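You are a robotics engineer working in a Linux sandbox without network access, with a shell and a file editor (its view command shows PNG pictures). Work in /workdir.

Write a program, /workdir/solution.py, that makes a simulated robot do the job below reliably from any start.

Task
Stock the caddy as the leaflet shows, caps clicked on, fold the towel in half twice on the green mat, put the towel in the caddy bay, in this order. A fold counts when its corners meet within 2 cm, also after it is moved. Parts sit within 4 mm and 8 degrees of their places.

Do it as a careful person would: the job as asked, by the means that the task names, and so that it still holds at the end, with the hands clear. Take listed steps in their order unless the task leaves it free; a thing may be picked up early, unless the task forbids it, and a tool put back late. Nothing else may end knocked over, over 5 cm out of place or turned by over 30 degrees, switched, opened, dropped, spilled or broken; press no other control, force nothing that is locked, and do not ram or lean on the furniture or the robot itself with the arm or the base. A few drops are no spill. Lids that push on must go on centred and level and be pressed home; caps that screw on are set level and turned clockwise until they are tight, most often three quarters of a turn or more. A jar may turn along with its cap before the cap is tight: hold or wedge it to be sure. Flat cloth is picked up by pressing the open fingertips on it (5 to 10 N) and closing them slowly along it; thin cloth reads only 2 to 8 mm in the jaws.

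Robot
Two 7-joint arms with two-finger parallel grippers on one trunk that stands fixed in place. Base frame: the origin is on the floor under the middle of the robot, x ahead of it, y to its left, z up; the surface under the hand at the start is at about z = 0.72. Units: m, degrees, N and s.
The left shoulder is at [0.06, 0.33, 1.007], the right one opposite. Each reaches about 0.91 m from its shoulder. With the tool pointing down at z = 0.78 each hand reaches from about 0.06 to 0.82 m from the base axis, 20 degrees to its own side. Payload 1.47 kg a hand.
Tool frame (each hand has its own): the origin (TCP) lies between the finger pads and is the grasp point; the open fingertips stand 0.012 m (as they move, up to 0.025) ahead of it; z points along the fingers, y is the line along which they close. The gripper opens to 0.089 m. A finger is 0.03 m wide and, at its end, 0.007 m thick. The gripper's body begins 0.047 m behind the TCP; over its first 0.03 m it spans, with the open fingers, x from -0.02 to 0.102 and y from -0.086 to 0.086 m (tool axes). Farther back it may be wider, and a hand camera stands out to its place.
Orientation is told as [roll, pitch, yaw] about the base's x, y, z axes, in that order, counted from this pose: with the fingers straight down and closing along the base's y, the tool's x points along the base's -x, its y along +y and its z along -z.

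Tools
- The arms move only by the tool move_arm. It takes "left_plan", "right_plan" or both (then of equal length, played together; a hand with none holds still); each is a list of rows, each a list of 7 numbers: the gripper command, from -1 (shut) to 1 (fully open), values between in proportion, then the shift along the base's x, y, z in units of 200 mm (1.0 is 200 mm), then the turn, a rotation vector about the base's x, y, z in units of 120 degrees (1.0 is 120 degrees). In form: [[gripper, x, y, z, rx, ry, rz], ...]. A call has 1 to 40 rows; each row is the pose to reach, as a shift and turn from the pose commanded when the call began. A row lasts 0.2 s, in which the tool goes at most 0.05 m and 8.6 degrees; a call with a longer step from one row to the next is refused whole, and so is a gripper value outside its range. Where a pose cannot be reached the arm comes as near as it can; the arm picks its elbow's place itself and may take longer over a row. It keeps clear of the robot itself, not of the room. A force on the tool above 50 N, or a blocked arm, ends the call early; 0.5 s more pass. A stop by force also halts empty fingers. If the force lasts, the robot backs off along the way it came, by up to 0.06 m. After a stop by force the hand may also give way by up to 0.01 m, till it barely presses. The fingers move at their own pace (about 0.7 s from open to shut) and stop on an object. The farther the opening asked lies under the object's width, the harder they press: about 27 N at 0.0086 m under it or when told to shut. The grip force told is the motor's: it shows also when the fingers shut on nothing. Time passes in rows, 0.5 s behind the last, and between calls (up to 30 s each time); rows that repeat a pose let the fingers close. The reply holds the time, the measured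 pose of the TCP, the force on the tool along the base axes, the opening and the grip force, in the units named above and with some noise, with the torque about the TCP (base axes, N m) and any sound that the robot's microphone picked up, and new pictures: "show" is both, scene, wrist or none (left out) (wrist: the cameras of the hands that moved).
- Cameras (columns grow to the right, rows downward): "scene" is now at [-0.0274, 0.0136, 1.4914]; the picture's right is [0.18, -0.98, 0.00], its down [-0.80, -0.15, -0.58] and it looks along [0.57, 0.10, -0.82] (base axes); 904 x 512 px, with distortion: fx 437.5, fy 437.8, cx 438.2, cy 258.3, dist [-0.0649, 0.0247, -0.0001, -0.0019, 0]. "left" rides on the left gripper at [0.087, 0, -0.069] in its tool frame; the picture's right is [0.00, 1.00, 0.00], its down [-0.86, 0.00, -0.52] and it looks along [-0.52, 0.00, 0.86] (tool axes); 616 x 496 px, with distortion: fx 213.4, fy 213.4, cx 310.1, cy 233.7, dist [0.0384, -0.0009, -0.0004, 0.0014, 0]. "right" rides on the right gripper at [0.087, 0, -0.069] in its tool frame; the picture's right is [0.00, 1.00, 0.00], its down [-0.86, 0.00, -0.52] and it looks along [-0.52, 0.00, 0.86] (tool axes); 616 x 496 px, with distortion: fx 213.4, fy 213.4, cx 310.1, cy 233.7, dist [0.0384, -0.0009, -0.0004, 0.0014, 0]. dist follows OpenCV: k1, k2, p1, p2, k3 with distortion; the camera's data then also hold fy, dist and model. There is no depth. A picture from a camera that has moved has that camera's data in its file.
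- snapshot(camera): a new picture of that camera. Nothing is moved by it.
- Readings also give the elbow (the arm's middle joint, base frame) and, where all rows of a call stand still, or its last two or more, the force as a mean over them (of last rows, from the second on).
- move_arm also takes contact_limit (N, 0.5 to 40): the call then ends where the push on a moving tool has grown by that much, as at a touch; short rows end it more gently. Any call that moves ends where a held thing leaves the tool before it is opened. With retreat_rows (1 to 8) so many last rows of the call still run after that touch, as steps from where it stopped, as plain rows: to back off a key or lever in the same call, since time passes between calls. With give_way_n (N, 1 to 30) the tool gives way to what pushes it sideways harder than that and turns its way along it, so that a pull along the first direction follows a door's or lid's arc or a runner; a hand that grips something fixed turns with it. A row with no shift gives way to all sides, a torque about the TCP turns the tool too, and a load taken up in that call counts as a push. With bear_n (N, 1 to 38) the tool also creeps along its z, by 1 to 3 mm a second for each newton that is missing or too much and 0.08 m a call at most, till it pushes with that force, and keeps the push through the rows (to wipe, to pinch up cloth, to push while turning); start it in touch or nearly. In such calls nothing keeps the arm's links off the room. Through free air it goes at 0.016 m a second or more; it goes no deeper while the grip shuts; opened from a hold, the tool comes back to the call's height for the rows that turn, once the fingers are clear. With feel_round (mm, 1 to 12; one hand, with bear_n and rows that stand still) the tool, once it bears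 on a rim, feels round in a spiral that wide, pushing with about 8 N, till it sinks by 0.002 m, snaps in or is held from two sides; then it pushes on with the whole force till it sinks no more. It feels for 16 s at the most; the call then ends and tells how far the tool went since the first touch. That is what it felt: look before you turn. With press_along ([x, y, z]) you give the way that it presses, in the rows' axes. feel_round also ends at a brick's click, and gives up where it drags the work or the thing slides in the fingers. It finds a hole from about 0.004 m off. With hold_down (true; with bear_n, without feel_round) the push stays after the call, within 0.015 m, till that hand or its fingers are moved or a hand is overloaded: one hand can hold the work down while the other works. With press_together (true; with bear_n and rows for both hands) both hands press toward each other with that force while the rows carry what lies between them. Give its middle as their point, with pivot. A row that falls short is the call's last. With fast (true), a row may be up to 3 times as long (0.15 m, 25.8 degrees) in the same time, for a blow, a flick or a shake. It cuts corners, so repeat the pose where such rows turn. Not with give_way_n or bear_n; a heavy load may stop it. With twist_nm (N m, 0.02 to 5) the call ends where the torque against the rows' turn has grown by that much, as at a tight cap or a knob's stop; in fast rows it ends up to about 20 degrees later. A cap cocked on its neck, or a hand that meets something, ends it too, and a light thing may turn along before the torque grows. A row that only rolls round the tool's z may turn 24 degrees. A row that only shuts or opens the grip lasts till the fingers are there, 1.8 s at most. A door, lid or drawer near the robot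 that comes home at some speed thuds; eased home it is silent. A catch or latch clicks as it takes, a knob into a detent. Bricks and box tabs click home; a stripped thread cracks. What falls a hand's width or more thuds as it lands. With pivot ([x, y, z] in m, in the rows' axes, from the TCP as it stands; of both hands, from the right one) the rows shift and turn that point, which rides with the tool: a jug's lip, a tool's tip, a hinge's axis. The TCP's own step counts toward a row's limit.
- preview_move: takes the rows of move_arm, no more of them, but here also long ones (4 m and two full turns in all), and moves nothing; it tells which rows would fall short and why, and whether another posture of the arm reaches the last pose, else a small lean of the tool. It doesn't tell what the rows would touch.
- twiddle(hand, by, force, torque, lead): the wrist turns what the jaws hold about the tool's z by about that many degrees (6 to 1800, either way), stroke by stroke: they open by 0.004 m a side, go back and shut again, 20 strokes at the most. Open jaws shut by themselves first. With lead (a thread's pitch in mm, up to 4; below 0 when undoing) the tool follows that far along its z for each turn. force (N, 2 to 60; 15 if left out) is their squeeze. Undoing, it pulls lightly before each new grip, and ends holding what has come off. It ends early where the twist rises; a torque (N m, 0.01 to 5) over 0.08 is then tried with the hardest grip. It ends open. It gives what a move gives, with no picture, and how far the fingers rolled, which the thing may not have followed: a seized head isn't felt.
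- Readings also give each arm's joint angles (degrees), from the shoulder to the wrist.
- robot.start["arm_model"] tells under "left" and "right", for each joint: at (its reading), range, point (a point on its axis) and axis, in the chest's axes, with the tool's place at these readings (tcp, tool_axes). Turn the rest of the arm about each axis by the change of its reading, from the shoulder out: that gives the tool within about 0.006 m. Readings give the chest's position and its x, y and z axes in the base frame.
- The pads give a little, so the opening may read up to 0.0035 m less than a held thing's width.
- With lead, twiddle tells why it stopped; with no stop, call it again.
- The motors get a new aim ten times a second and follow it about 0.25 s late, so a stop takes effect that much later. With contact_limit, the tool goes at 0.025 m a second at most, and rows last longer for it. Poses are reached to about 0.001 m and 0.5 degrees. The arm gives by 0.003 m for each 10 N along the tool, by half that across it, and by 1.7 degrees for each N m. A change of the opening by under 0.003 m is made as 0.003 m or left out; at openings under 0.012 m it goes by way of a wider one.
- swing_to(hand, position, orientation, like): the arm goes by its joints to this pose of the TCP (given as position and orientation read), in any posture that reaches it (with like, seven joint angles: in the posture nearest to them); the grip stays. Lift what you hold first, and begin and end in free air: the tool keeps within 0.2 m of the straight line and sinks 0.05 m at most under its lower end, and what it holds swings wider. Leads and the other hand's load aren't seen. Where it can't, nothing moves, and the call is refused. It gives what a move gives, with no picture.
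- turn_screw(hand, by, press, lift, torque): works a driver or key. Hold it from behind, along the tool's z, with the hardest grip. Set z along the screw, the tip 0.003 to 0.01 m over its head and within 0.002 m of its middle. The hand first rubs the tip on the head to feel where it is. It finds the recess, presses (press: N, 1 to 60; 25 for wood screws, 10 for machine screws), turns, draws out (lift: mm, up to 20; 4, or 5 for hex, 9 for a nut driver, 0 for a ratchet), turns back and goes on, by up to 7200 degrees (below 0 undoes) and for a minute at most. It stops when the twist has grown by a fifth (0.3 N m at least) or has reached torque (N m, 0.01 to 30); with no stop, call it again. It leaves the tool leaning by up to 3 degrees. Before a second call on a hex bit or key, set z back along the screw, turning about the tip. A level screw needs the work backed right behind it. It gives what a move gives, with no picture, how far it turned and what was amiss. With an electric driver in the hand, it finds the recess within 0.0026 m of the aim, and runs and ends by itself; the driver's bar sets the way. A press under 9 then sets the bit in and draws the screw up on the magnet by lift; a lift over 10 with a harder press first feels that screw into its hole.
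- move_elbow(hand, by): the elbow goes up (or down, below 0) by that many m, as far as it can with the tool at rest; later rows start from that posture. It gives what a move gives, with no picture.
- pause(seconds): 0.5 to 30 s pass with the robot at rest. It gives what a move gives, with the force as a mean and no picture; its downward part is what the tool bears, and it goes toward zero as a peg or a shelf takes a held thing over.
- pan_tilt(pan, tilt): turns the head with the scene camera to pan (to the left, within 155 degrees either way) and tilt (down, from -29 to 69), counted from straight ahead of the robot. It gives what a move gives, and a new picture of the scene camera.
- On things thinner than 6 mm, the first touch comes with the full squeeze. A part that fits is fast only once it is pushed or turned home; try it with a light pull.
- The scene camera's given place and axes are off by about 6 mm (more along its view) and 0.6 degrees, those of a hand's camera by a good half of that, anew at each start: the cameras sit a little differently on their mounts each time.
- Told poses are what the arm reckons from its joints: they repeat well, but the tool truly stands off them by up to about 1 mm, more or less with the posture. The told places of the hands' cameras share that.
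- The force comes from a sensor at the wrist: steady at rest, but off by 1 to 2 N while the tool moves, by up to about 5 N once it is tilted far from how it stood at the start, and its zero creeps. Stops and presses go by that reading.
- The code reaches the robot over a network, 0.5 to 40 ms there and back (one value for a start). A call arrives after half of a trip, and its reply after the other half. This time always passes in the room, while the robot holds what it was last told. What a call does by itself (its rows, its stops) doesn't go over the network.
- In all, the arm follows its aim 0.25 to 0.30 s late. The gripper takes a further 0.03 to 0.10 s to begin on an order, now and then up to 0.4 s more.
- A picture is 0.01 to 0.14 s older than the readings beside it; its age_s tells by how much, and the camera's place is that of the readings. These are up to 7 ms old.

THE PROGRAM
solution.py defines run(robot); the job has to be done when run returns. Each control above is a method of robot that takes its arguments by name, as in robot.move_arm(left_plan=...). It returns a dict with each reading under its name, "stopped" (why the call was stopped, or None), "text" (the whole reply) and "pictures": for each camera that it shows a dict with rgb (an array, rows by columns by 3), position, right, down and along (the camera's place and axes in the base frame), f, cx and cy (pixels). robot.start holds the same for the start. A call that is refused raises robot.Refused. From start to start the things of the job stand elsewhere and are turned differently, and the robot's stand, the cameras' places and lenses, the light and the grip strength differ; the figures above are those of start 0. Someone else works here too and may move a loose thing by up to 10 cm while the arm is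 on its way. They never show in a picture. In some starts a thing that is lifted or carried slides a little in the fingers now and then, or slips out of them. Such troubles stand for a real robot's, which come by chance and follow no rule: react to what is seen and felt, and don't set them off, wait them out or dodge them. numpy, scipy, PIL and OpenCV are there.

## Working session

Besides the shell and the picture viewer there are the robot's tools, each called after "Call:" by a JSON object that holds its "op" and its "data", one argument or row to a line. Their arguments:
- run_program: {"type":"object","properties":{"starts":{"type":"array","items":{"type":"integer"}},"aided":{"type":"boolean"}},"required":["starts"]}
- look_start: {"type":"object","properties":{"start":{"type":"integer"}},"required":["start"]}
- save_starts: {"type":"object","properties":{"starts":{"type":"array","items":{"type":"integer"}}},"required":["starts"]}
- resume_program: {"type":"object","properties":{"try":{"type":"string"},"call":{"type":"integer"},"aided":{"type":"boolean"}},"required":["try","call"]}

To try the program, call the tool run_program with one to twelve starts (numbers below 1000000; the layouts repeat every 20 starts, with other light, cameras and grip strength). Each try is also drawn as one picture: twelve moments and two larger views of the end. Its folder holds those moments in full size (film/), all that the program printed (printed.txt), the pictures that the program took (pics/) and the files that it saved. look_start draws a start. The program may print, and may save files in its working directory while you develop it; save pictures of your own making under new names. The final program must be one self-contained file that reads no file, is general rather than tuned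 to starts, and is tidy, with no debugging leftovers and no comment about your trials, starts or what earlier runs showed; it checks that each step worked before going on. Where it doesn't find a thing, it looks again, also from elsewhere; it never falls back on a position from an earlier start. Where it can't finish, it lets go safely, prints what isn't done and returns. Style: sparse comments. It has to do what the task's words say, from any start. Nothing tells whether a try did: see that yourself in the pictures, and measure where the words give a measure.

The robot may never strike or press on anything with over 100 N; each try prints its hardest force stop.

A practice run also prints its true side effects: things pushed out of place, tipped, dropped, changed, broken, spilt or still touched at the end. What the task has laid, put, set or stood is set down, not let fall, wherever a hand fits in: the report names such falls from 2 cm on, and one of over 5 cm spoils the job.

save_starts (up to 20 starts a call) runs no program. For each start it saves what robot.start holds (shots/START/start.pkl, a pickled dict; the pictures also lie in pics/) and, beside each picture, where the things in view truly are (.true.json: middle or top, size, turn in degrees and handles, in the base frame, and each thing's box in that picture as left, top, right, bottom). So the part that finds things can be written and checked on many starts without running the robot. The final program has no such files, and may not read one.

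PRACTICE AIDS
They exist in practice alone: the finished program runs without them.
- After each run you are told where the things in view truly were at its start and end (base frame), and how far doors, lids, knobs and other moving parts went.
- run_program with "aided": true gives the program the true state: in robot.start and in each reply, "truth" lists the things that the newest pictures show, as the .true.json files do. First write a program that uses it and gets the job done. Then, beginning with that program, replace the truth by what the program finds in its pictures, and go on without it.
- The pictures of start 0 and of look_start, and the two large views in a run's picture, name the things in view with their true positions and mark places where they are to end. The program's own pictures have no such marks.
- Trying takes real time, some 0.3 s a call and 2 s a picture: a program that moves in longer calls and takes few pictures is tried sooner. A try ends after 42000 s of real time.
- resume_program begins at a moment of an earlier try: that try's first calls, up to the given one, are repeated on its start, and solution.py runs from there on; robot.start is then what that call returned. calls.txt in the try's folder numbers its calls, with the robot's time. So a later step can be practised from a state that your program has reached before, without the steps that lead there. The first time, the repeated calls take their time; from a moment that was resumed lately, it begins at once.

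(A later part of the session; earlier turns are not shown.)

```bash
cd /workdir; cat src/60_towel.py
```

```text
# ---------------------------------------------------------------- the towel

LONG, SHORT = 0.36, 0.3
HOLDS = 0.0012
HIGH = 0.98
PITCH = 25
CAMERA = 0.087
# How far an end of the towel stands out over the table's edge to be clamped, and the hand's pitch and roll there.
OVERHANG, ASKEW, LEVEL = 0.015, 8, -85
INSET = 0.037
# From this time on the towel is no longer started afresh for a small flaw; and when to give up.
LATE, TOO_LATE = 1700, 2300
# Compass directions that suit the arms' reach: of the towel drawn out, its diagonal, its length when spread, the first crease.
TRAIL, DIAGONAL, SPREAD, CREASE = 42, 105, -15, 86
# How two hands stand on a line from the right to the left one: each nose's turn from that line, and the pitch.
FACING = ((-180, PITCH), (0, PITCH))
HANGING = ((-180, 0), (0, 0))
AHEAD = ((-135, PITCH), (-45, PITCH))
UPRIGHT = ((-135, 0), (-45, 0))
REACHING = ((-75, 10), (-30, 35))
DOWN = [0, 0, -1]


def over(point, height, nose, pitch, roll=0):
    """The stance that has the fingers' lowest corners at a height over the mat."""
    return at(point, MAT + height + FINGER * abs(toward(pitch)[1])), nose, pitch, roll


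def resting(point, height, nose, pitch):
    """The stance that has the lowest edge of the shut fingers over a point."""
    return over(point + np.sign(pitch) * FINGER * toward(pitch)[0] * toward(nose), height, nose, pitch)


def pair(middle, height, line, span, form, roll=0):
    return {hand: over(middle + side * toward(line) * span / 2, height, line + turn, pitch, roll)
            for (hand, side), (turn, pitch) in zip(SIDES.items(), form)}


class Towel:
    def __init__(self, arms, hands, caddy, bodies):
        self.arms, self.hands, self.caddy, self.bodies = arms, hands, caddy, bodies
        self.mat = self.brink = self.lowest = None
        self.holding, self.stage, self.doubts = set(), 'loose', []
        # The towel is drawn into the bay from the left, or from the far side where the parts stand on the bay's left.
        self.from_afar = abs(wrap(caddy.yaw)) > 90
        self.lay = caddy.yaw if self.from_afar else caddy.yaw - 90

    def passes(self, good, flaw):
        """Whether to go on after a check; late in the job a flaw is only noted."""
        if not good and self.arms.reply['time_s'] > LATE:
            self.doubts.append(flaw)
        return good or flaw in self.doubts

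    def go(self, ways, **options):
        arms, hands = self.arms, self.hands
        for _ in range(2):
            ran = hands.go(ways, **options)
            if any(arms.opening(hand) < HOLDS for hand in self.holding):
                raise Missed('the towel slipped out')
            if 'contact_limit' in options or all(np.linalg.norm(hands.tip(h) - way[-1][0]) < 0.015 for h, way in ways.items()):
                return
            if not ran:
                break
            ways = {hand: way[-1:] for hand, way in ways.items()}
        raise Missed('a hand did not get there')

    def both(self, stances, **options):
        self.go({hand: [stance[hand] for stance in stances] for hand in HANDS}, **options)

    def enter(self, stances):
        """Bring the parked hands high over their stances, from their own side if the other arm is in the way."""
        hands = self.hands
        for hand, (tip, nose, pitch, _) in stances.items():
            for aside in (0, 0.12, 0.24):
                if hand in hands.parked and hands.enter(hand, at(tip, HIGH) + [0, aside * SIDES[hand], 0], nose, pitch) and aside:
                    hands.go({hand: [(at(tip, HIGH) + [0, 0.1 * SIDES[hand], 0],)]})
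            if hand in hands.parked:
                raise Missed('a hand did not get there')

    def has_room(self, hand, stance, gap):
        pos, rot = self.hands.pose(hand, *stance)
        joints = self.arms.chain[hand].posture(pos, rot)
        points = pos + 0.01 * UP + np.vstack(hand_points(gap)) @ tool_axes(rot).T
        return joints is not None and abs(joints[6]) < 150 and room_for(points, self.bodies, self.caddy) > 0.01

    def held(self):
        """The middle, direction and length of the line between the fingertips."""
        left, right = (self.hands.tip(hand)[:2] for hand in HANDS)
        return (left + right) / 2, heading(left - right), np.linalg.norm(left - right)

    def withdraw(self, which=HANDS):
        hands = self.hands
        busy = [hand for hand in which if hand not in hands.parked]
        if busy:
            hands.go({hand: [(at(hands.tip(hand), max(HIGH, hands.tip(hand)[2])),)] for hand in busy})
        for hand in busy[::-1] * 2:
            hands.park(hand)

    def survey(self):
        """Find the mat, and learn from its edges how the cameras are mounted."""
        arms, hands = self.arms, self.hands
        for turn in (0, 20, -20):
            if turn:
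                arms.robot.pan_tilt(pan=10 + turn, tilt=55)
            views = {'scene': [arms.look('scene')]}
            rough = spot_mat(views['scene'][0])
            if rough:
                break
        else:
            raise Failed('the mat was not found')
        for hand, side in SIDES.items():
            stances = [(at(rough.world(uv), z), side * nose, 0) for uv, z, nose in (
                ((-0.13, 0.1 * side - 0.04), HIGH, -50), ((-0.1, -0.06), 0.92, 30), ((-0.06, 0.05 * side - 0.02), HIGH, 100))]
            if hands.enter(hand, *stances[0]):
                views[hand] = [arms.look(hand)]
                for stance in stances[1:]:
                    hands.go({hand: [stance]})
                    views[hand].append(arms.look(hand))
            self.withdraw()
        self.mat, fixes = fit_mat(views, rough)
        arms.fix.update(fixes)
        log('mat', self.mat.xy.round(4), round(self.mat.yaw, 2), (self.mat.half * 2).round(4), {k: v.round(4).tolist() for k, v in fixes.items()})

    def feel_edge(self):
        """Find the table's left edge by touch."""
        mat, low = self.mat, TABLE - 0.008

        def stances(*path):
            return [(at(mat.world([-0.1, mat.half[1] + out]), z), mat.yaw, ASKEW, roll) for out, z, roll in path]

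        approach = stances((0.03, HIGH, 0), (0.06, MAT + 0.1, -40), (0.06, low, LEVEL), (0.024, low, LEVEL))
        self.enter({'left': approach[0]})
        self.go({'left': approach}, gap=0)
        self.go({'left': stances((0, low, LEVEL))}, step=0.002, contact_limit=3)
        self.brink = mat.local(self.hands.tip('left')[:2])[1]
        log('brink', self.arms.reply['time_s'], round(self.brink - mat.half[1], 4), self.arms.force('left'), self.arms.reply['stopped'])
        self.go({'left': approach[:0:-1]})
        self.go({'left': approach[:1]})

    def outline(self):
        return towel_in(self.arms.look('scene'), self.mat.world([0, -0.17]), (0.3, 0.47), 0.002)

    def unmoved(self, outline):
        """Make sure that no mat shows where the towel was."""
        view = self.arms.look('scene')
        shift = 0.008 * np.array([toward(angle) for angle in range(0, 360, 90)])
        bare = (view.sample(green_map(view), lifted(outline.points[::7, None] + shift, MAT)) > 0.5).all(1)
        if bare.mean() > 0.01:
            raise Missed('the towel was moved')

    def sight(self, corners, window=0.03, contrast=0.5):
        """Look straight down on corners, {hand: (point, outward direction, nose)}; returns the outline's and the top layer's."""
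        stances = {hand: over(point - CAMERA * toward(nose), 0.05, nose, 0) for hand, (point, _, nose) in corners.items()}
        self.enter(stances)
        self.go({hand: [stance] for hand, stance in stances.items()}, gap=0.03)
        seen = []
        for hand, (point, outward, _) in corners.items():
            view = self.arms.look(hand)
            corner = towel_in(view, point, 0.07, 0.001).corner(outward, window)
            if np.linalg.norm(corner - point) > 0.04:
                raise Missed('the towel is not where it was')
            seen.append((corner, top_corner(view, corner, outward, contrast)))
            rec('sight', hand=hand, guess=point, seen=seen[-1], outward=outward)
        return np.swapaxes(seen, 0, 1)

    def press(self, stances, force, shifts=None, gaps=(0, 0)):
        """Press the fingertips on the cloth; they may then be shifted along it, or opened from one gap to another."""
        hands = self.hands
        self.enter(stances)
        self.go({hand: [(tip + 0.04 * UP, *bearing)] for hand, (tip, *bearing) in stances.items()}, gap=gaps[0])
        self.go({hand: [(tip + 0.006 * UP,)] for hand, (tip, *_) in stances.items()}, step=0.02)
        shares = np.r_[np.zeros(8), np.linspace(0, 1, 9), 1] if shifts or gaps[1] else np.zeros(10)
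        self.arms.play({hand: [(self.arms.aim[hand][0] + at(shifts[hand], 0) * share if shifts else self.arms.aim[hand][0],
                                self.arms.aim[hand][1], np.interp(share, (0, 1), gaps)) for share in shares] for hand in stances},
                       bear_n=force, press_along=DOWN)
        log('   press', self.arms.reply['time_s'], {h: (round(1000 * (hands.tip(h)[2] - stances[h][0][2]), 1), self.arms.force(h).tolist()) for h in stances})
        hands.go({hand: [(hands.tip(hand) + (0.035 + 0.001 * force) * UP,)] for hand in stances}, step=0.02)

    def pinch(self, stances, gap, anchor=np.zeros(2), force=6):
        """Pinch up the cloth under the stances; with an anchor direction, the finger on that side stands still."""
        arms = self.arms
        press = {'bear_n': force, 'press_along': DOWN}
        self.go({hand: [stance] for hand, stance in stances.items()}, gap=gap, step=0.02)
        arms.play({hand: [(*arms.aim[hand], gap)] * 5 for hand in stances}, **press)
        arms.play({hand: [(arms.aim[hand][0] + at(anchor * (gap - rest) / 2, 0), arms.aim[hand][1], rest)
                          for rest in np.linspace(gap, 0.015, 10)[1:]] for hand in stances}, **press)
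        arms.play({hand: [(arms.aim[hand][0] + 0.005 * UP, arms.aim[hand][1], rest) for rest in (0.015, 0.015, 0)]
                   for hand in stances})
        self.hands.go({hand: [(self.hands.tip(hand) + 0.02 * UP,)] for hand in stances}, step=0.015)
        self.holding |= {hand for hand in stances if arms.opening(hand) >= HOLDS}
        log('   pinch', arms.reply['time_s'], {h: arms.opening(h) for h in stances})
        return self.holding >= set(stances)

    def let_go(self, which, gap=0.04):
        """Open, and draw the fingers back along the pinched ridge."""
        hands = self.hands
        self.holding -= set(which)
        self.arms.play({hand: [(*self.arms.aim[hand], gap)] for hand in which})
        hands.go({hand: [(hands.tip(hand) + at(-back * toward(hands.bearing[hand][0]), up),)
                         for back, up in ((0.015, 0.012), (0.03, 0.07))] for hand in which}, step=0.02)

    def put_down(self):
        """Lay on the mat whatever the hands still hold."""
        hands = self.hands
        self.holding = {hand for hand in self.holding if self.arms.opening(hand) >= HOLDS}
        self.withdraw([hand for hand in HANDS if hand not in self.holding])
        if self.holding:
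            tips = {hand: hands.tip(hand) for hand in self.holding}
            middle = np.mean(list(tips.values()), 0)
            shift = self.mat.world(np.clip(self.mat.local(middle[:2]), -0.13, 0.13)) - middle[:2]
            if np.linalg.norm(shift) > 0.03:
                hands.go({hand: [(at(tip, max(tip[2], 1.05)), *hands.bearing[hand][:2], 0), (at(tip[:2] + shift, 1.05),)]
                          for hand, tip in tips.items()})
            for z, options in ((min(middle[2], MAT + 0.08), {}), (MAT + 0.025, {'contact_limit': 6})):
                hands.go({hand: [(at(hands.tip(hand), z),)] for hand in tips}, **options)
            self.let_go(list(tips))

    # Spreading

    def stance_at(self, hand, tip, height, inset=0.02, skew=0):
        point, inward = tip
        outward = heading(point - self.arms.chain[hand].shoulder[:2])
        nose = outward + np.clip(wrap(inward + skew - outward), -135, 135)
        return over(point + inset * toward(inward + skew / 3) + FINGER * toward(nose), height, nose, PITCH)

    def scoop(self, hand, tip, skew=0):
        """Pinch a tip of the towel, (point, direction of the cloth), after a close look."""
        point, *bearing = self.stance_at(hand, tip, 0)
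        self.enter({hand: (point + [0, 0.1 * SIDES[hand], 0], *bearing)})
        self.go({hand: [self.stance_at(hand, tip, 0.12, 0, skew)]}, gap=0.06)
        for inset in (0.02, 0.025, 0.03):
            for _ in range(3):
                self.go({hand: [self.stance_at(hand, tip, 0.05, 0, skew)]}, gap=0.06)
                guess, tip = tip[0], towel_in(self.arms.look(hand), tip[0], 0.045, 0.001).tip(tip[1])
                log('  scoop', hand, tip[0].round(3), round(tip[1]), 'from', guess.round(3), nearest(tip[0]))
                if np.linalg.norm(tip[0] - guess) < 0.035:
                    break
            self.go({hand: [self.stance_at(hand, tip, 0.04, inset, skew)]})
            if self.pinch({hand: self.stance_at(hand, tip, 0.004, inset, skew)}, 0.06):
                return
        raise Missed('the fingers caught no cloth')

    def loose_tip(self, outline):
        """The sharpest tip of the towel that the left hand has room to take."""
        tips = (outline.tip(inward) for inward in range(-120, 121, 15))
        tips = sorted(tips, key=lambda tip: abs(outline.angle(tip[0]) - 80) + 0.2 * abs(wrap(tip[1])))
        return next((tip for tip in tips if self.has_room('left', self.stance_at('left', tip, 0.005), 0.06)), tips[0])

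    def pluck(self, outline, inward):
        """Pinch up the top layer with the left hand, a little inside the tip against a compass direction."""
        point, inward = outline.tip(inward)
        patches = (outline.near(point + inset * toward(inward), 0.025) for inset in (0.07, 0.1, 0.04))
        stances = (over(patch.mean(0), 0.008, inward + turn, pitch) for patch in patches if len(patch)
                   for pitch in (PITCH, 0) for turn in (0, 30, -30, 60, -60, 90, -90, 180))
        for tip, *bearing in itertools.islice((stance for stance in stances if self.has_room('left', stance, 0.06)), 3):
            self.enter({'left': (tip, *bearing)})
            self.go({'left': [(at(self.hands.tip('left'), HIGH),), (at(tip, HIGH), *bearing), (tip + 0.04 * UP,)]}, gap=0.06)
            rec('pluck', tip=tip, bearing=bearing)
            if self.pinch({'left': (tip, *bearing)}, 0.06):
                return
        raise Missed('the fingers caught no cloth')

    def trail(self):
        """Let the towel hang from the left hand, and draw it out on the mat; returns the tip that hung lowest."""
        hands = self.hands
        start, way = self.mat.world([-0.225, -0.2]), toward(TRAIL)
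        tip, nose = hands.tip('left'), hands.bearing['left'][0]
        round_caddy = [over((start[0], tip[1]), 0.42, nose, 0)] * bool(tip[1] < start[1] - 0.03)
        self.go({'left': [(at(tip, HIGH), nose, 0), *round_caddy, over(start, 0.47, -120, 0)]})
< truncated lines 272-341 >
...[1])
        ends = [corner + (LONG / 2 - 0.0025) * toward(line + 90) for corner in seen]
        self.both([pair(np.mean(ends, 0), 0.05, line, SHORT - 0.02, FACING)], gap=0.05)
        for end, (hand, side) in zip(ends, SIDES.items()):
            out, along = ((towel_in(self.arms.look(hand), end, 0.04, 0.001).points - end) @ turn2(line) * side).T
            end += side * toward(line) * min(out[np.abs(along - finger) < 0.004].max(initial=-0.04) for finger in (-0.028, 0.028))
        rec('fold1', left=ends[0], right=ends[1], quad=quad.corners)
        middle, span = np.mean(ends, 0), np.linalg.norm(ends[0] - ends[1]) - 0.02 - 2 * FINGER
        self.unmoved(quad.outline)
        self.both([pair(middle, 0.04, line, span, FACING)])
        if not self.pinch(pair(middle, 0.004, line, span, FACING), 0.05):
            raise Missed('the fingers caught no cloth')
        crease = self.mat.yaw + CREASE
        way = toward(crease + 90)
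        start = self.mat.world([-0.195, self.brink + OVERHANG - SHORT / 2]) - 0.175 * way
        self.both([pair(middle, 0.115, line, span, FACING), pair(start - 0.015 * way, 0.2, crease, span, FACING)], step=0.03)
        span = self.stretch(start - 0.015 * way, 0.2, crease, SHORT, FACING, 1.5)
        self.both([pair(start + s * way, height, crease, span, FACING) for s, height in
                   ((0, 0.154), (0.03, 0.129), (0.165, 0.019), (0.175, 0.007))], step=0.02)
        self.let_go(HANDS, 0.022)

    def even_up(self, quad):
        """Slide the strip's top layer until the lower one just shows beside it at both corners; returns these, or None."""
        axis, outward = toward(quad.axis), toward(quad.axis - 90)
        unseen = np.full(2, -0.003)
        for turn in range(5):
            corners, tops = self.sight({hand: (corner, quad.axis - 90 + 45 * side, quad.axis - 90)
                                        for (hand, side), corner in zip(SIDES.items(), quad.corners[[3, 2]])}, 0.045, 0.38)
            shows = (corners - tops) @ outward > 0.001
            shorts, aside = np.where(shows, (corners - tops) @ outward, unseen), (corners - tops).sum(0) @ axis
            rec('even', shorts=shorts, aside=aside, axis=quad.axis)
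            if shorts.min() > 0 and shorts.max() < 0.01 and abs(aside) < 0.006:
                return corners
            if turn == 4:
                near = shorts.min() > -0.01 and shorts.max() < 0.015 and abs(aside) < 0.012
                return corners if self.passes(near, 'the first fold is uneven') else None
            self.slide_top(tops, tops + np.outer(shorts - 0.005, outward) + aside * axis)
            unseen = np.where(shows | (unseen > 0), 0.002, -0.011)

    def slide_top(self, corners, goals):
        """Slide the strip's top layer so that its two corners go to their goals, pulling rather than pushing it."""
        line = heading(corners[0] - corners[1])
        turn, outward = turn2(heading(goals[0] - goals[1]) - line), toward(line - 90)
        spots = [corner - inset * toward(line) - (0.035 if (goal - corner) @ outward > -0.005 else 0.11) * outward
                 for corner, goal, inset in zip(corners, goals, (0.06, -0.03))]
        self.press({hand: resting(spot, 0, line + nose, pitch) for hand, spot, (nose, pitch) in zip(HANDS, spots, REACHING)}, 5,
                   {hand: goals.mean(0) + turn @ (spot - corners.mean(0)) - spot for hand, spot in zip(HANDS, spots)})

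    def overhang(self, point):
        return self.mat.local(point)[1] - self.brink

    def clamp(self, points, axis, gap, thickness, askew=ASKEW):
        """Take what stands out over the table's edge flat between the fingers, at the first point that gives all layers."""
        arms, out = self.arms, toward(self.mat.yaw + 90)
        clear = 0.0025 + FINGER * (toward(askew)[1] - toward(ASKEW)[1])
        for point in points:
            spot = point - toward(axis) * (self.overhang(point) - clear) / (toward(axis) @ out)
            approach = [(at(spot + s * out, MAT + up), axis - 90, self.mat.yaw + askew + 90 - axis, roll) for s, up, roll in
                        ((0.01, 0.12, -10), (0.07, 0.06, LEVEL), (0.05, 0, LEVEL), (0.012, 0, LEVEL))]
            self.enter({'left': approach[0]})
            self.go({'left': approach[2 * (self.hands.bearing['left'][2] == LEVEL):]}, gap=gap)
            self.go({'left': [(at(spot, MAT + 0.001),)]}, step=0.004, contact_limit=8)
            mark(self, 'round', 'left')
            arms.play({'left': [(*arms.aim['left'], rest) for rest in (*np.linspace(gap, 0.015, 5), 0, 0, 0, 0)]})
            arms.play({'left': [(*arms.aim['left'], 0)] * 4})
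            mark(self, 'shut', 'left', grip=arms.reply['left_grip_force'])
            good = thickness[0] < arms.opening('left') < thickness[1]
            if good or point is points[-1] and arms.opening('left') > thickness[0]:
                self.holding = {'left'}
                return self.hands.tip('left')[:2]
            self.go({'left': [(self.hands.tip('left'),)] * 3}, gap=gap)
            self.go({'left': approach[2:3]}, step=0.015)
        self.go({'left': approach[1::-1]})
        raise Missed('the fingers did not get all layers')

    def sweep(self, origin, direction, path, step):
        """Lead the left hand through (distance from an origin in a compass direction, height over the mat, roll)."""
        pitch = self.hands.bearing['left'][1]
        nose = self.hands.bearing['left'][0]
        nose += (direction - nose) % 180 - 90
        self.go({'left': [(at(origin + s * toward(direction), MAT + up), nose, pitch, roll) for s, up, roll in path]}, step=step)

    def release(self, gap):
        """Open the left hand a little, and draw it back along its fingers."""
        self.holding = set()
        self.arms.play({'left': [(*self.arms.aim['left'], gap)]})
        clear = self.hands.tip('left') + 0.04 * self.arms.aim['left'][1].apply(UP)
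        self.go({'left': [(clear,), (clear + 0.05 * UP,)]}, step=0.01)

    def draw_out(self, corners, axis):
        """Draw the strip out until there is enough of its free corner to clamp; returns the corners' new places."""
        lack = 0.025 - self.overhang(corners[0] + INSET * toward(axis + 90))
        if lack < 0.005:
            return corners
        spot = self.clamp([corners[0] + s * toward(axis + 90) for s in (0.115, 0.135)], axis, 0.04, (0.0015, 0.0036))
        shift = lack * toward(axis + 9)
        self.go({'left': [(at(spot + shift, MAT + 0.002),)]}, step=0.005)
        mark(self, 'drawn', 'left', lack=lack)
        self.holding = set()
        self.arms.play({'left': [(*self.arms.aim['left'], 0.04)]})
        self.go({'left': [(at(spot + shift + 0.03 * toward(axis), MAT),)]}, step=0.015)
        return corners + 0.85 * shift

    def fold_twice(self, corners):
        """Clamp the strip's left end, draw it out until its middle is at the table's edge, and lay it over onto the right end."""
        self.withdraw(['right'])
        axis = heading(corners[0] - corners[1])
        corners = self.draw_out(corners, axis)
        spot = self.clamp([corners[0] + s * toward(axis + 90) for s in (INSET, INSET + 0.012)], axis, 0.045, (0.0015, 0.0036))
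        length, inset = (spot - corners[1]) @ turn2(axis)
        depth, radius = SHORT - length, length - SHORT / 2
        far = spot + (radius + 0.018) * toward(axis - math.degrees((LONG / 4 - inset) / 0.185))
        goal, lack = corners[1] + far - spot, 0
        self.go({'left': [(at(spot + 0.3 * (far - spot), MAT + 0.012),)]}, step=0.012)
        for _ in range(2):
            far, guess = far + lack * toward(axis), goal + lack * toward(axis)
            self.go({'left': [(at(far, MAT + 0.05), *self.hands.bearing['left'][:2], -60)]}, step=0.012)
            mark(self, 'pulled', 'scene', depth=depth)
            self.sweep(far, axis, ((-0.27 * radius, 0.73 * radius, -35), (-0.6 * radius, 0.92 * radius, -15), (-0.9 * radius, 0.95 * radius, 0)), 0.02)
            goal = towel_in(self.arms.look('left'), guess, 0.07, 0.001).corner(axis - 135, 0.045)
            axis = heading(far - goal) - math.degrees(math.asin(inset / np.linalg.norm(far - goal)))
            lack = 0.027 - self.overhang(goal + turn2(axis) @ [SHORT / 2, LONG / 4])
            mark(self, 'upright', 'scene', goal=goal, guess=guess, axis=axis, lack=lack)
            if lack < 0.006:
                break
        end = goal + depth * toward(axis) + inset * toward(axis + 90)
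        self.sweep(end, axis, ((0.63 * radius, 0.84 * radius, 20), (0.36 * radius, 0.63 * radius, 32)), 0.015)
        mark(self, 'lean', 'both')
        self.sweep(end, axis, ((0.028, 0.055, 40), (0.012, 0.03, 48), (0.004, 0.016, 52)), 0.012)
        mark(self, 'down', 'left')
        self.release(0.014)
        mark(self, 'free', 'left')
        self.lowest = goal

    def square_up(self, quad):
        """Slide the top layer's corner over the lowest one; False if they don't meet."""
        back, outward = toward(quad.axis + 180), toward(quad.axis - 90)
        for turn in range(3):
            (corner,), (top,) = self.sight({'left': (quad.corners[2], quad.axis - 135, quad.axis - 90)})
            if self.lowest is None or np.linalg.norm(self.lowest - corner) > 0.04:
                self.lowest = corner
            shift = self.lowest - 0.002 * (back + outward) - top
            rec('square', corner=corner, top=top, lowest=self.lowest, axis=quad.axis)
            if np.linalg.norm(shift) < 0.012 or turn == 2:
                return self.passes(max(spatial.distance.pdist([corner, top, self.lowest])) < 0.024, 'the corners may not meet')
            spot = top - (0.035 if shift @ back > -0.005 else 0.08) * back - 0.045 * outward
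            self.press({'left': over(spot, 0.003, quad.axis - 90, 0)}, 5, {'left': shift})

    # Carrying

    def lift_packet(self, quad):
        """Clamp the middle of the second crease, and let the towel hang."""
        spot = self.clamp([quad.front.mean(0) + s * toward(quad.axis - 90) for s in (0.005, 0.025, -0.015)],
                          quad.axis, 0.05, (0.003, 0.0072), 16)
        self.sweep(spot, quad.axis, ((0, 0.02, -72), (-0.012, 0.05, -55), (-0.045, 0.1, -30), (-0.08, 0.14, -10), (-0.09, 0.17, 0)), 0.015)
        mark(self, 'hanging', 'scene')

    def carry(self):
        """Smooth the hanging towel out on the mat, draw it over the bay's wall, and lay it down."""
        bay, right = self.caddy.world(BAY), self.lay + 90 * self.from_afar
        start = bay + (self.mat.local(bay)[1] - 0.13) * toward(right)
        self.sweep(start, right, ((0, 0.17, 0), (0.01, 0.14, 5)), 0.025)
        self.sweep(start, right, ((0.04, 0.11, 15), (0.1, 0.055, 35), (0.135, 0.025, 45), (0.18, 0.025, 45)), 0.015)
        self.arms.reply = self.arms.robot.pause(seconds=1)
        mark(self, 'flat', 'scene')
        if self.from_afar:
            self.sweep(start, right, ((0.2, 0.11, 15), (0.17, 0.2, 0), (0.2, 0.37, 0)), 0.02)
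            self.sweep(bay, right - 45, ((0, 0.37, 0),), 0.03)
            self.sweep(bay, self.lay, ((-0.06, 0.3, 10), (-0.11, 0.18, 25)), 0.025)
            path = ((-0.11, 0.135, 30), (-0.07, 0.095, 30), (-0.02, 0.08, 30), (0.03, 0.07, 30), (0.048, 0.045, 30), (0.055, 0.022, 30))
        else:
            path = ((-0.2, 0.07, 30), (-0.13, 0.085, 20), (-0.04, 0.08, 10), (0.036, 0.075, -5), (0.048, 0.05, -8), (0.052, 0.022, -8))
        self.sweep(bay, self.lay, path[:4], 0.015)
        mark(self, 'overbay', 'scene')
        self.sweep(bay, self.lay, path[4:], 0.012)
        mark(self, 'laid', 'left')
        self.release(0.014)
        mark(self, 'released', 'left')

    def in_bay(self, outline):
        return (np.abs(self.caddy.local(outline.points) - BAY) < BAY_HALF + 0.015).all(1).mean() > 0.93

    def lies_folded(self, outline):
        """Whether the towel in the bay is a rectangle with the top layer's corner at the outline's."""
        quad = outline.quad(self.caddy.yaw, 0.005)
        if not quad.fits((0.115, 0.215), (0.115, 0.215), 0.05, 0.04):
            return False
        k = np.argmax(quad.corners @ toward(self.lay + 135))
        hand = 'left' if quad.corners[k, 1] > -0.05 else 'right'
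        self.withdraw([other for other in HANDS if other != hand])
        (corner,), (top,) = self.sight({hand: (quad.corners[k], quad.axis + 45 + 90 * k, wrap(self.lay + 135))})
        rec('bay', corner=corner, top=top, axis=self.lay)
        return np.linalg.norm(corner - top) < 0.023

    def advance(self):
        """Do what the towel needs next; True once it lies folded in the bay."""
        outline = self.outline()
        strip, flat = outline.quad(CREASE, {'strip': 0.004, 'packet': 0.008}.get(self.stage, 0)), outline.quad(SPREAD, 0)
        log('STEP', self.arms.reply['time_s'], self.stage)
        folded(self.stage)
        rec('step', stage=self.stage, strip=strip.corners, flat=flat.corners)
        if self.stage == 'packet' and self.in_bay(outline):
            if self.passes(self.lies_folded(outline), 'the corners may not meet'):
                return True
            self.stage = 'spoilt'
        elif self.stage == 'packet':
            self.stage = 'spoilt'
            if strip.fits((0.12, 0.19), (0.15, 0.22), 0.06, 0.04) and self.overhang(strip.front.mean(0)) > 0 and self.square_up(strip):
                self.lift_packet(strip)
                self.stage = 'packet'
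                self.carry()
        elif self.stage == 'strip':
            corners = self.even_up(strip) if strip.fits((0.25, 0.33), (0.14, 0.215), 0.05, 0.04) else None
            self.stage = 'spoilt'
            if corners is not None:
                self.fold_twice(corners)
                self.stage = 'packet'
        elif flat.fits((0.3, 0.38), (0.25, 0.315), 0.055, 0.04) and self.passes(
                flat.sides[3] > 0.28 and flat.gaps[[0, 3]].max() < 0.02, 'a corner may be tucked under'):
            self.fold_once(flat)
            self.stage = 'strip'
        else:
            doubled = self.stage == 'spoilt'
            if doubled:
                self.pluck(outline, CREASE + 45 if self.mat.holds(strip.corners) else self.lay - 45)
            else:
                self.scoop('left', self.loose_tip(outline))
            self.stage, self.doubts = 'loose', []
            self.opposite_corners(doubled)
            self.short_edge()
            self.lay_out()
        return False

    def stow(self):
        self.survey()
        self.feel_edge()
        self.withdraw()
        while self.arms.reply['time_s'] < TOO_LATE:
            try:
                if self.advance():
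                    return self.withdraw()
            except (Missed, self.arms.robot.Refused) as reason:
                print(f'Looking again: {reason}.')
                log('MISSED', self.arms.reply['time_s'], reason)
                self.put_down()
                self.arms.reply = self.arms.robot.pause(seconds=2)
            self.withdraw()
        raise Failed('the towel could not be folded and laid in the bay')
```

```bash
cd /workdir; sed -n 268,345p src/60_towel.py; cat src/90_run.py; cat dev/final.py; cat dev/ev.py
```

```text
        start, way = self.mat.world([-0.225, -0.2]), toward(TRAIL)
        tip, nose = hands.tip('left'), hands.bearing['left'][0]
        round_caddy = [over((start[0], tip[1]), 0.42, nose, 0)] * bool(tip[1] < start[1] - 0.03)
        self.go({'left': [(at(tip, HIGH), nose, 0), *round_caddy, over(start, 0.47, -120, 0)]})
        self.go({'left': [over(start + s * way, height, -120, 0) for s, height in ((0.04, 0.42), (0.4, 0.17), (0.53, 0.025))]}, step=0.03)
        return towel_in(self.arms.look('scene'), start + 0.2 * way, 0.25, 0.002).tip(TRAIL)

    def stretch(self, middle, height, line, most, form, limit):
        """Draw the hands apart until the cloth between them is taut; returns the span that leaves it just slack."""
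        self.both([pair(middle, height, line, most, form)], step=0.005, contact_limit=limit)
        log('   span', round(self.held()[2], 3), [self.arms.opening(h) for h in HANDS])
        return self.held()[2] - 0.002 * limit

    def rake(self, tip):
        """Draw the upper layers back from a tip of the towel; returns the tip that stays."""
        point, inward = tip
        self.press({'left': self.stance_at('left', tip, 0, 0.03)}, 4, {'left': 0.07 * toward(inward)}, (0.015, 0.015))
        self.go({'left': [self.stance_at('left', tip, 0.12, 0)]}, gap=0.06)
        return towel_in(self.arms.look('left'), point + 0.02 * toward(inward), 0.1, 0.001).tip(inward)

    def opposite_corners(self, doubled):
        """Take two opposite corners: the tip that hangs lowest is a corner, and from that one the opposite corner."""
        for turn in range(6):
            tip = self.trail()
            length = np.linalg.norm(tip[0] - self.hands.tip('left')[:2])
            log('  tail', round(length, 3), round(tip[1]), nearest(tip[0]))
            if turn and length > 0.38:
                return self.scoop('right', tip, np.clip(TRAIL - 7 - tip[1], 0, 25))
            self.let_go(['left'])
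            self.go({'left': [(at(self.hands.tip('left'), MAT + 0.16),)]})
            self.scoop('left', self.rake(tip) if doubled and length < 0.37 else tip)
            doubled = length < 0.37
        raise Missed('no corner of the towel came free')

    def short_edge(self):
        """Lay the towel down folded along its diagonal, and move one hand to the free corner that lies on top."""
        end, way = self.mat.world([0.04, 0.04]), toward(DIAGONAL - 90)
        middle, line, span = self.held()
        span = min(span, 0.38)
        self.both([pair(middle, 0.17, line, span, HANGING), pair(end - 0.26 * way, 0.28, DIAGONAL, span, HANGING)])
        span = self.stretch(end - 0.26 * way, 0.28, DIAGONAL, 0.46, HANGING, 3)
        self.both([pair(end - s * way, height, DIAGONAL, span, HANGING) for s, height in
                   ((0.28, 0.24), (0.24, 0.2), (0.14, 0.15), (0.06, 0.09), (0, 0.018))], step=0.03)
        view = self.arms.look('scene')
        outline = towel_in(view, end - 0.17 * way, 0.13, 0.002)
        tips = {hand: outline.tip(DIAGONAL - 90 + 25 * side) for hand, side in SIDES.items()}
        middle = (tips['left'][0] + tips['right'][0]) / 2 + 0.05 * way
        seams = {hand: seam(view, middle, heading(self.hands.tip(hand)[:2] - tips[hand][0])) for hand in HANDS}
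        tip = tips['right' if seams['right'] > 0.9 * seams['left'] else 'left']
        hand = max(HANDS, key=lambda hand: np.linalg.norm(self.hands.tip(hand)[:2] - tip[0]))
        log('  seams', {h: round(1000 * float(v)) for h, v in seams.items()}, hand, [nearest(t[0]) for t in tips.values()])
        self.let_go([hand])
        self.scoop(hand, tip, -30 * SIDES[hand])

    def lay_out(self):
        """Let the towel hang from the ends of a short edge, and lay it out toward the robot."""
        end, way = self.mat.world([-0.165, 0.045]), toward(SPREAD)
        middle, line, span = self.held()
        span = min(span, 0.24)
        self.both([pair(middle + 0.06 * way, 0.17, line, span, AHEAD), pair(end + 0.31 * way, 0.38, SPREAD + 90, span, AHEAD)], step=0.03)
        span = self.stretch(end + 0.31 * way, 0.38, SPREAD + 90, 0.35, AHEAD, 1.5)
        self.both([pair(end + s * way, height, SPREAD + 90, span, AHEAD) for s, height in
                   ((0.34, 0.34), (0.32, 0.295), (0.24, 0.235), (0.14, 0.155), (0.04, 0.06), (0, 0.01))], step=0.03)
        self.let_go(HANDS, 0.03)
        for inset, gaps in ((0.035, (0.03, 0.07)), (0.008, (0.02, 0.06))):
            self.press(pair(end + inset * 0.707 * way, 0, SPREAD + 90, span - inset * 1.414, UPRIGHT), 5, gaps=gaps)

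    # Folding

    def fold_once(self, quad):
        """Pinch the middles of the long edges, so that the halves hang together, and lay them down."""
        seen, _ = self.sight({hand: (corner, quad.axis + 45 * side, quad.axis + 20 * side)
                              for (hand, side), corner in zip(SIDES.items(), quad.front)}, 0.06)
        line = heading(seen[0] - seen[1])
        ends = [corner + (LONG / 2 - 0.0025) * toward(line + 90) for corner in seen]
        self.both([pair(np.mean(ends, 0), 0.05, line, SHORT - 0.02, FACING)], gap=0.05)
        for end, (hand, side) in zip(ends, SIDES.items()):
            out, along = ((towel_in(self.arms.look(hand), end, 0.04, 0.001).points - end) @ turn2(line) * side).T


def stand_back(arms, hands):
    """Open the right hand and take it out of the way."""
    arms.move(HAND, at(arms.aim[HAND][0], max(1.0, arms.aim[HAND][0][2])), gap=FULL)
    hands.park(HAND)


def run(robot):
    arms = Arms(robot)
    hands = Hands(arms)
    hands.park('left')
    stocker, undone = Stocker(arms, hands), []
    try:
        stocker.stock()
    except (Failed, robot.Refused) as reason:
        undone.append(f'the caddy is not fully stocked ({reason})')
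    stand_back(arms, hands)
    if undone:
        undone.append('the towel is neither folded nor in the bay')
    else:
        towel = Towel(arms, hands, stocker.caddy, list(stocker.bodies.values()))
        try:
            towel.stow()
            undone += towel.doubts
        except Failed as reason:
            undone.append(str(reason))
    print('Not done: ' + '; '.join(undone) + '.' if undone else 'Done.')
# builds the tidy single file: final.py [out]
import ast, glob, sys, re
src = ''.join(open(f).read() for f in sorted(glob.glob('/workdir/src/[0-9]*.py')))
DEV = {'log', 'rec', 'mark', 'brief', 'folded'}
drop = set()
for node in ast.walk(ast.parse(src)):
    if isinstance(node, ast.Expr) and isinstance(node.value, ast.Call) and getattr(node.value.func, 'id', None) in DEV:
        drop |= set(range(node.lineno, node.end_lineno + 1))
out = ''.join(l for i, l in enumerate(src.splitlines(True), 1) if i not in drop)
tree = ast.parse(out)
names = [n.name for n in ast.walk(tree) if isinstance(n, (ast.FunctionDef, ast.ClassDef))] + \
        [t.id for n in tree.body if isinstance(n, ast.Assign) for x in n.targets for t in ast.walk(x) if isinstance(t, ast.Name)]
print('unused:', [n for n in names if len(re.findall(r'\b' + n + r'\b', out)) < 2 and n not in ('run',)])
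open(sys.argv[1] if len(sys.argv) > 1 else '/workdir/solution.py', 'w').write(out)
print(len(out.splitlines()), 'lines')

EVENTS = []
mm = lambda v: (1000 * np.array(v)).round().astype(int).tolist()
def plies(c):
    return c[[TRUE['low'][1], TRUE['top'][1], TRUE['top'][0], TRUE['low'][0]]]
def rec(tag, **values):
    EVENTS.append(dict(tag=tag, t=TRUE.get('now'), c=own(), towel=TRUE.get('towel'), shot=len(SHOTS) - 1, order=(TRUE.get('low'), TRUE.get('top')), **values))
    pickle.dump(EVENTS, open('events.pkl', 'wb'))
    c = own()
    if c is None: return
    if tag == 'fold1':
        q = values['quad']; TRUE['top'], TRUE['low'] = ([int(np.linalg.norm(c[:, :2] - p, axis=1).argmin()) for p in q[k]] for k in ([0, 3], [1, 2]))
    if tag == 'even':
        log('   EVEN', TRUE['now'], 'seen', mm(values['shorts']), mm(values['aside']), 'true', mm((c[TRUE['low']] - c[TRUE['top']])[:, :2] @ turn2(values['axis'] - 90)), 'z', mm(c[TRUE['top'] + TRUE['low'], 2] - MAT))
    if tag in ('square', 'bay'):
        p = plies(c); A = turn2(values['axis']); f = lambda q: mm((q - p[0, :2]) @ A)
        log('  ', tag.upper(), TRUE['now'], 'plies', f(p[1:, :2]), 'z', mm(p[:, 2] - MAT), 'max', mm(spatial.distance.pdist(p).max()), 'seen top', f(values['top']), 'corner', f(values['corner']), 'lowest', f(values['lowest']) if 'lowest' in values else '')
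def mark(T, tag, cam='right', **values):
    a = T.arms
    for one in (('left', 'scene') if cam == 'both' else [cam] if cam else []): a.look(one)
    rec(tag, o=[a.opening(h) for h in HANDS], tips=[T.hands.tip(h) for h in HANDS], bearing=T.hands.bearing['left'], mat=(T.mat.xy, T.mat.yaw, T.brink), **values)
    c = own()
    if c is None: return
    p = plies(c); A = turn2(T.hands.bearing['left'][0] + 90); tip = T.hands.tip('left')
    if tag in ('round', 'shut', 'drawn', 'pulled', 'upright', 'lean'):
        log('  M', tag, a.reply['time_s'], 'o', a.opening('left'), 'from tip', mm(np.c_[(p[:, :2] - tip[:2]) @ A, p[:, 2] - tip[2]])[1:], 'K1 in', mm(T.brink - T.mat.local(p[0, :2])[1]),
            'goal err', mm((values['goal'] - p[0, :2]) @ A) if 'goal' in values else '', {k: round(float(v), 3) for k, v in values.items() if k in ('depth', 'grip', 'axis', 'lack')})
    else:
        log('  M', tag, a.reply['time_s'], 'max', mm(spatial.distance.pdist(c).max()), 'plies', mm((p[1:, :2] - p[0, :2]) @ A), 'z', mm(p[:, 2] - MAT), 'K1-tip', mm(np.r_[(p[0, :2] - tip[:2]) @ A, p[0, 2] - tip[2]]), a.opening('left'))
```

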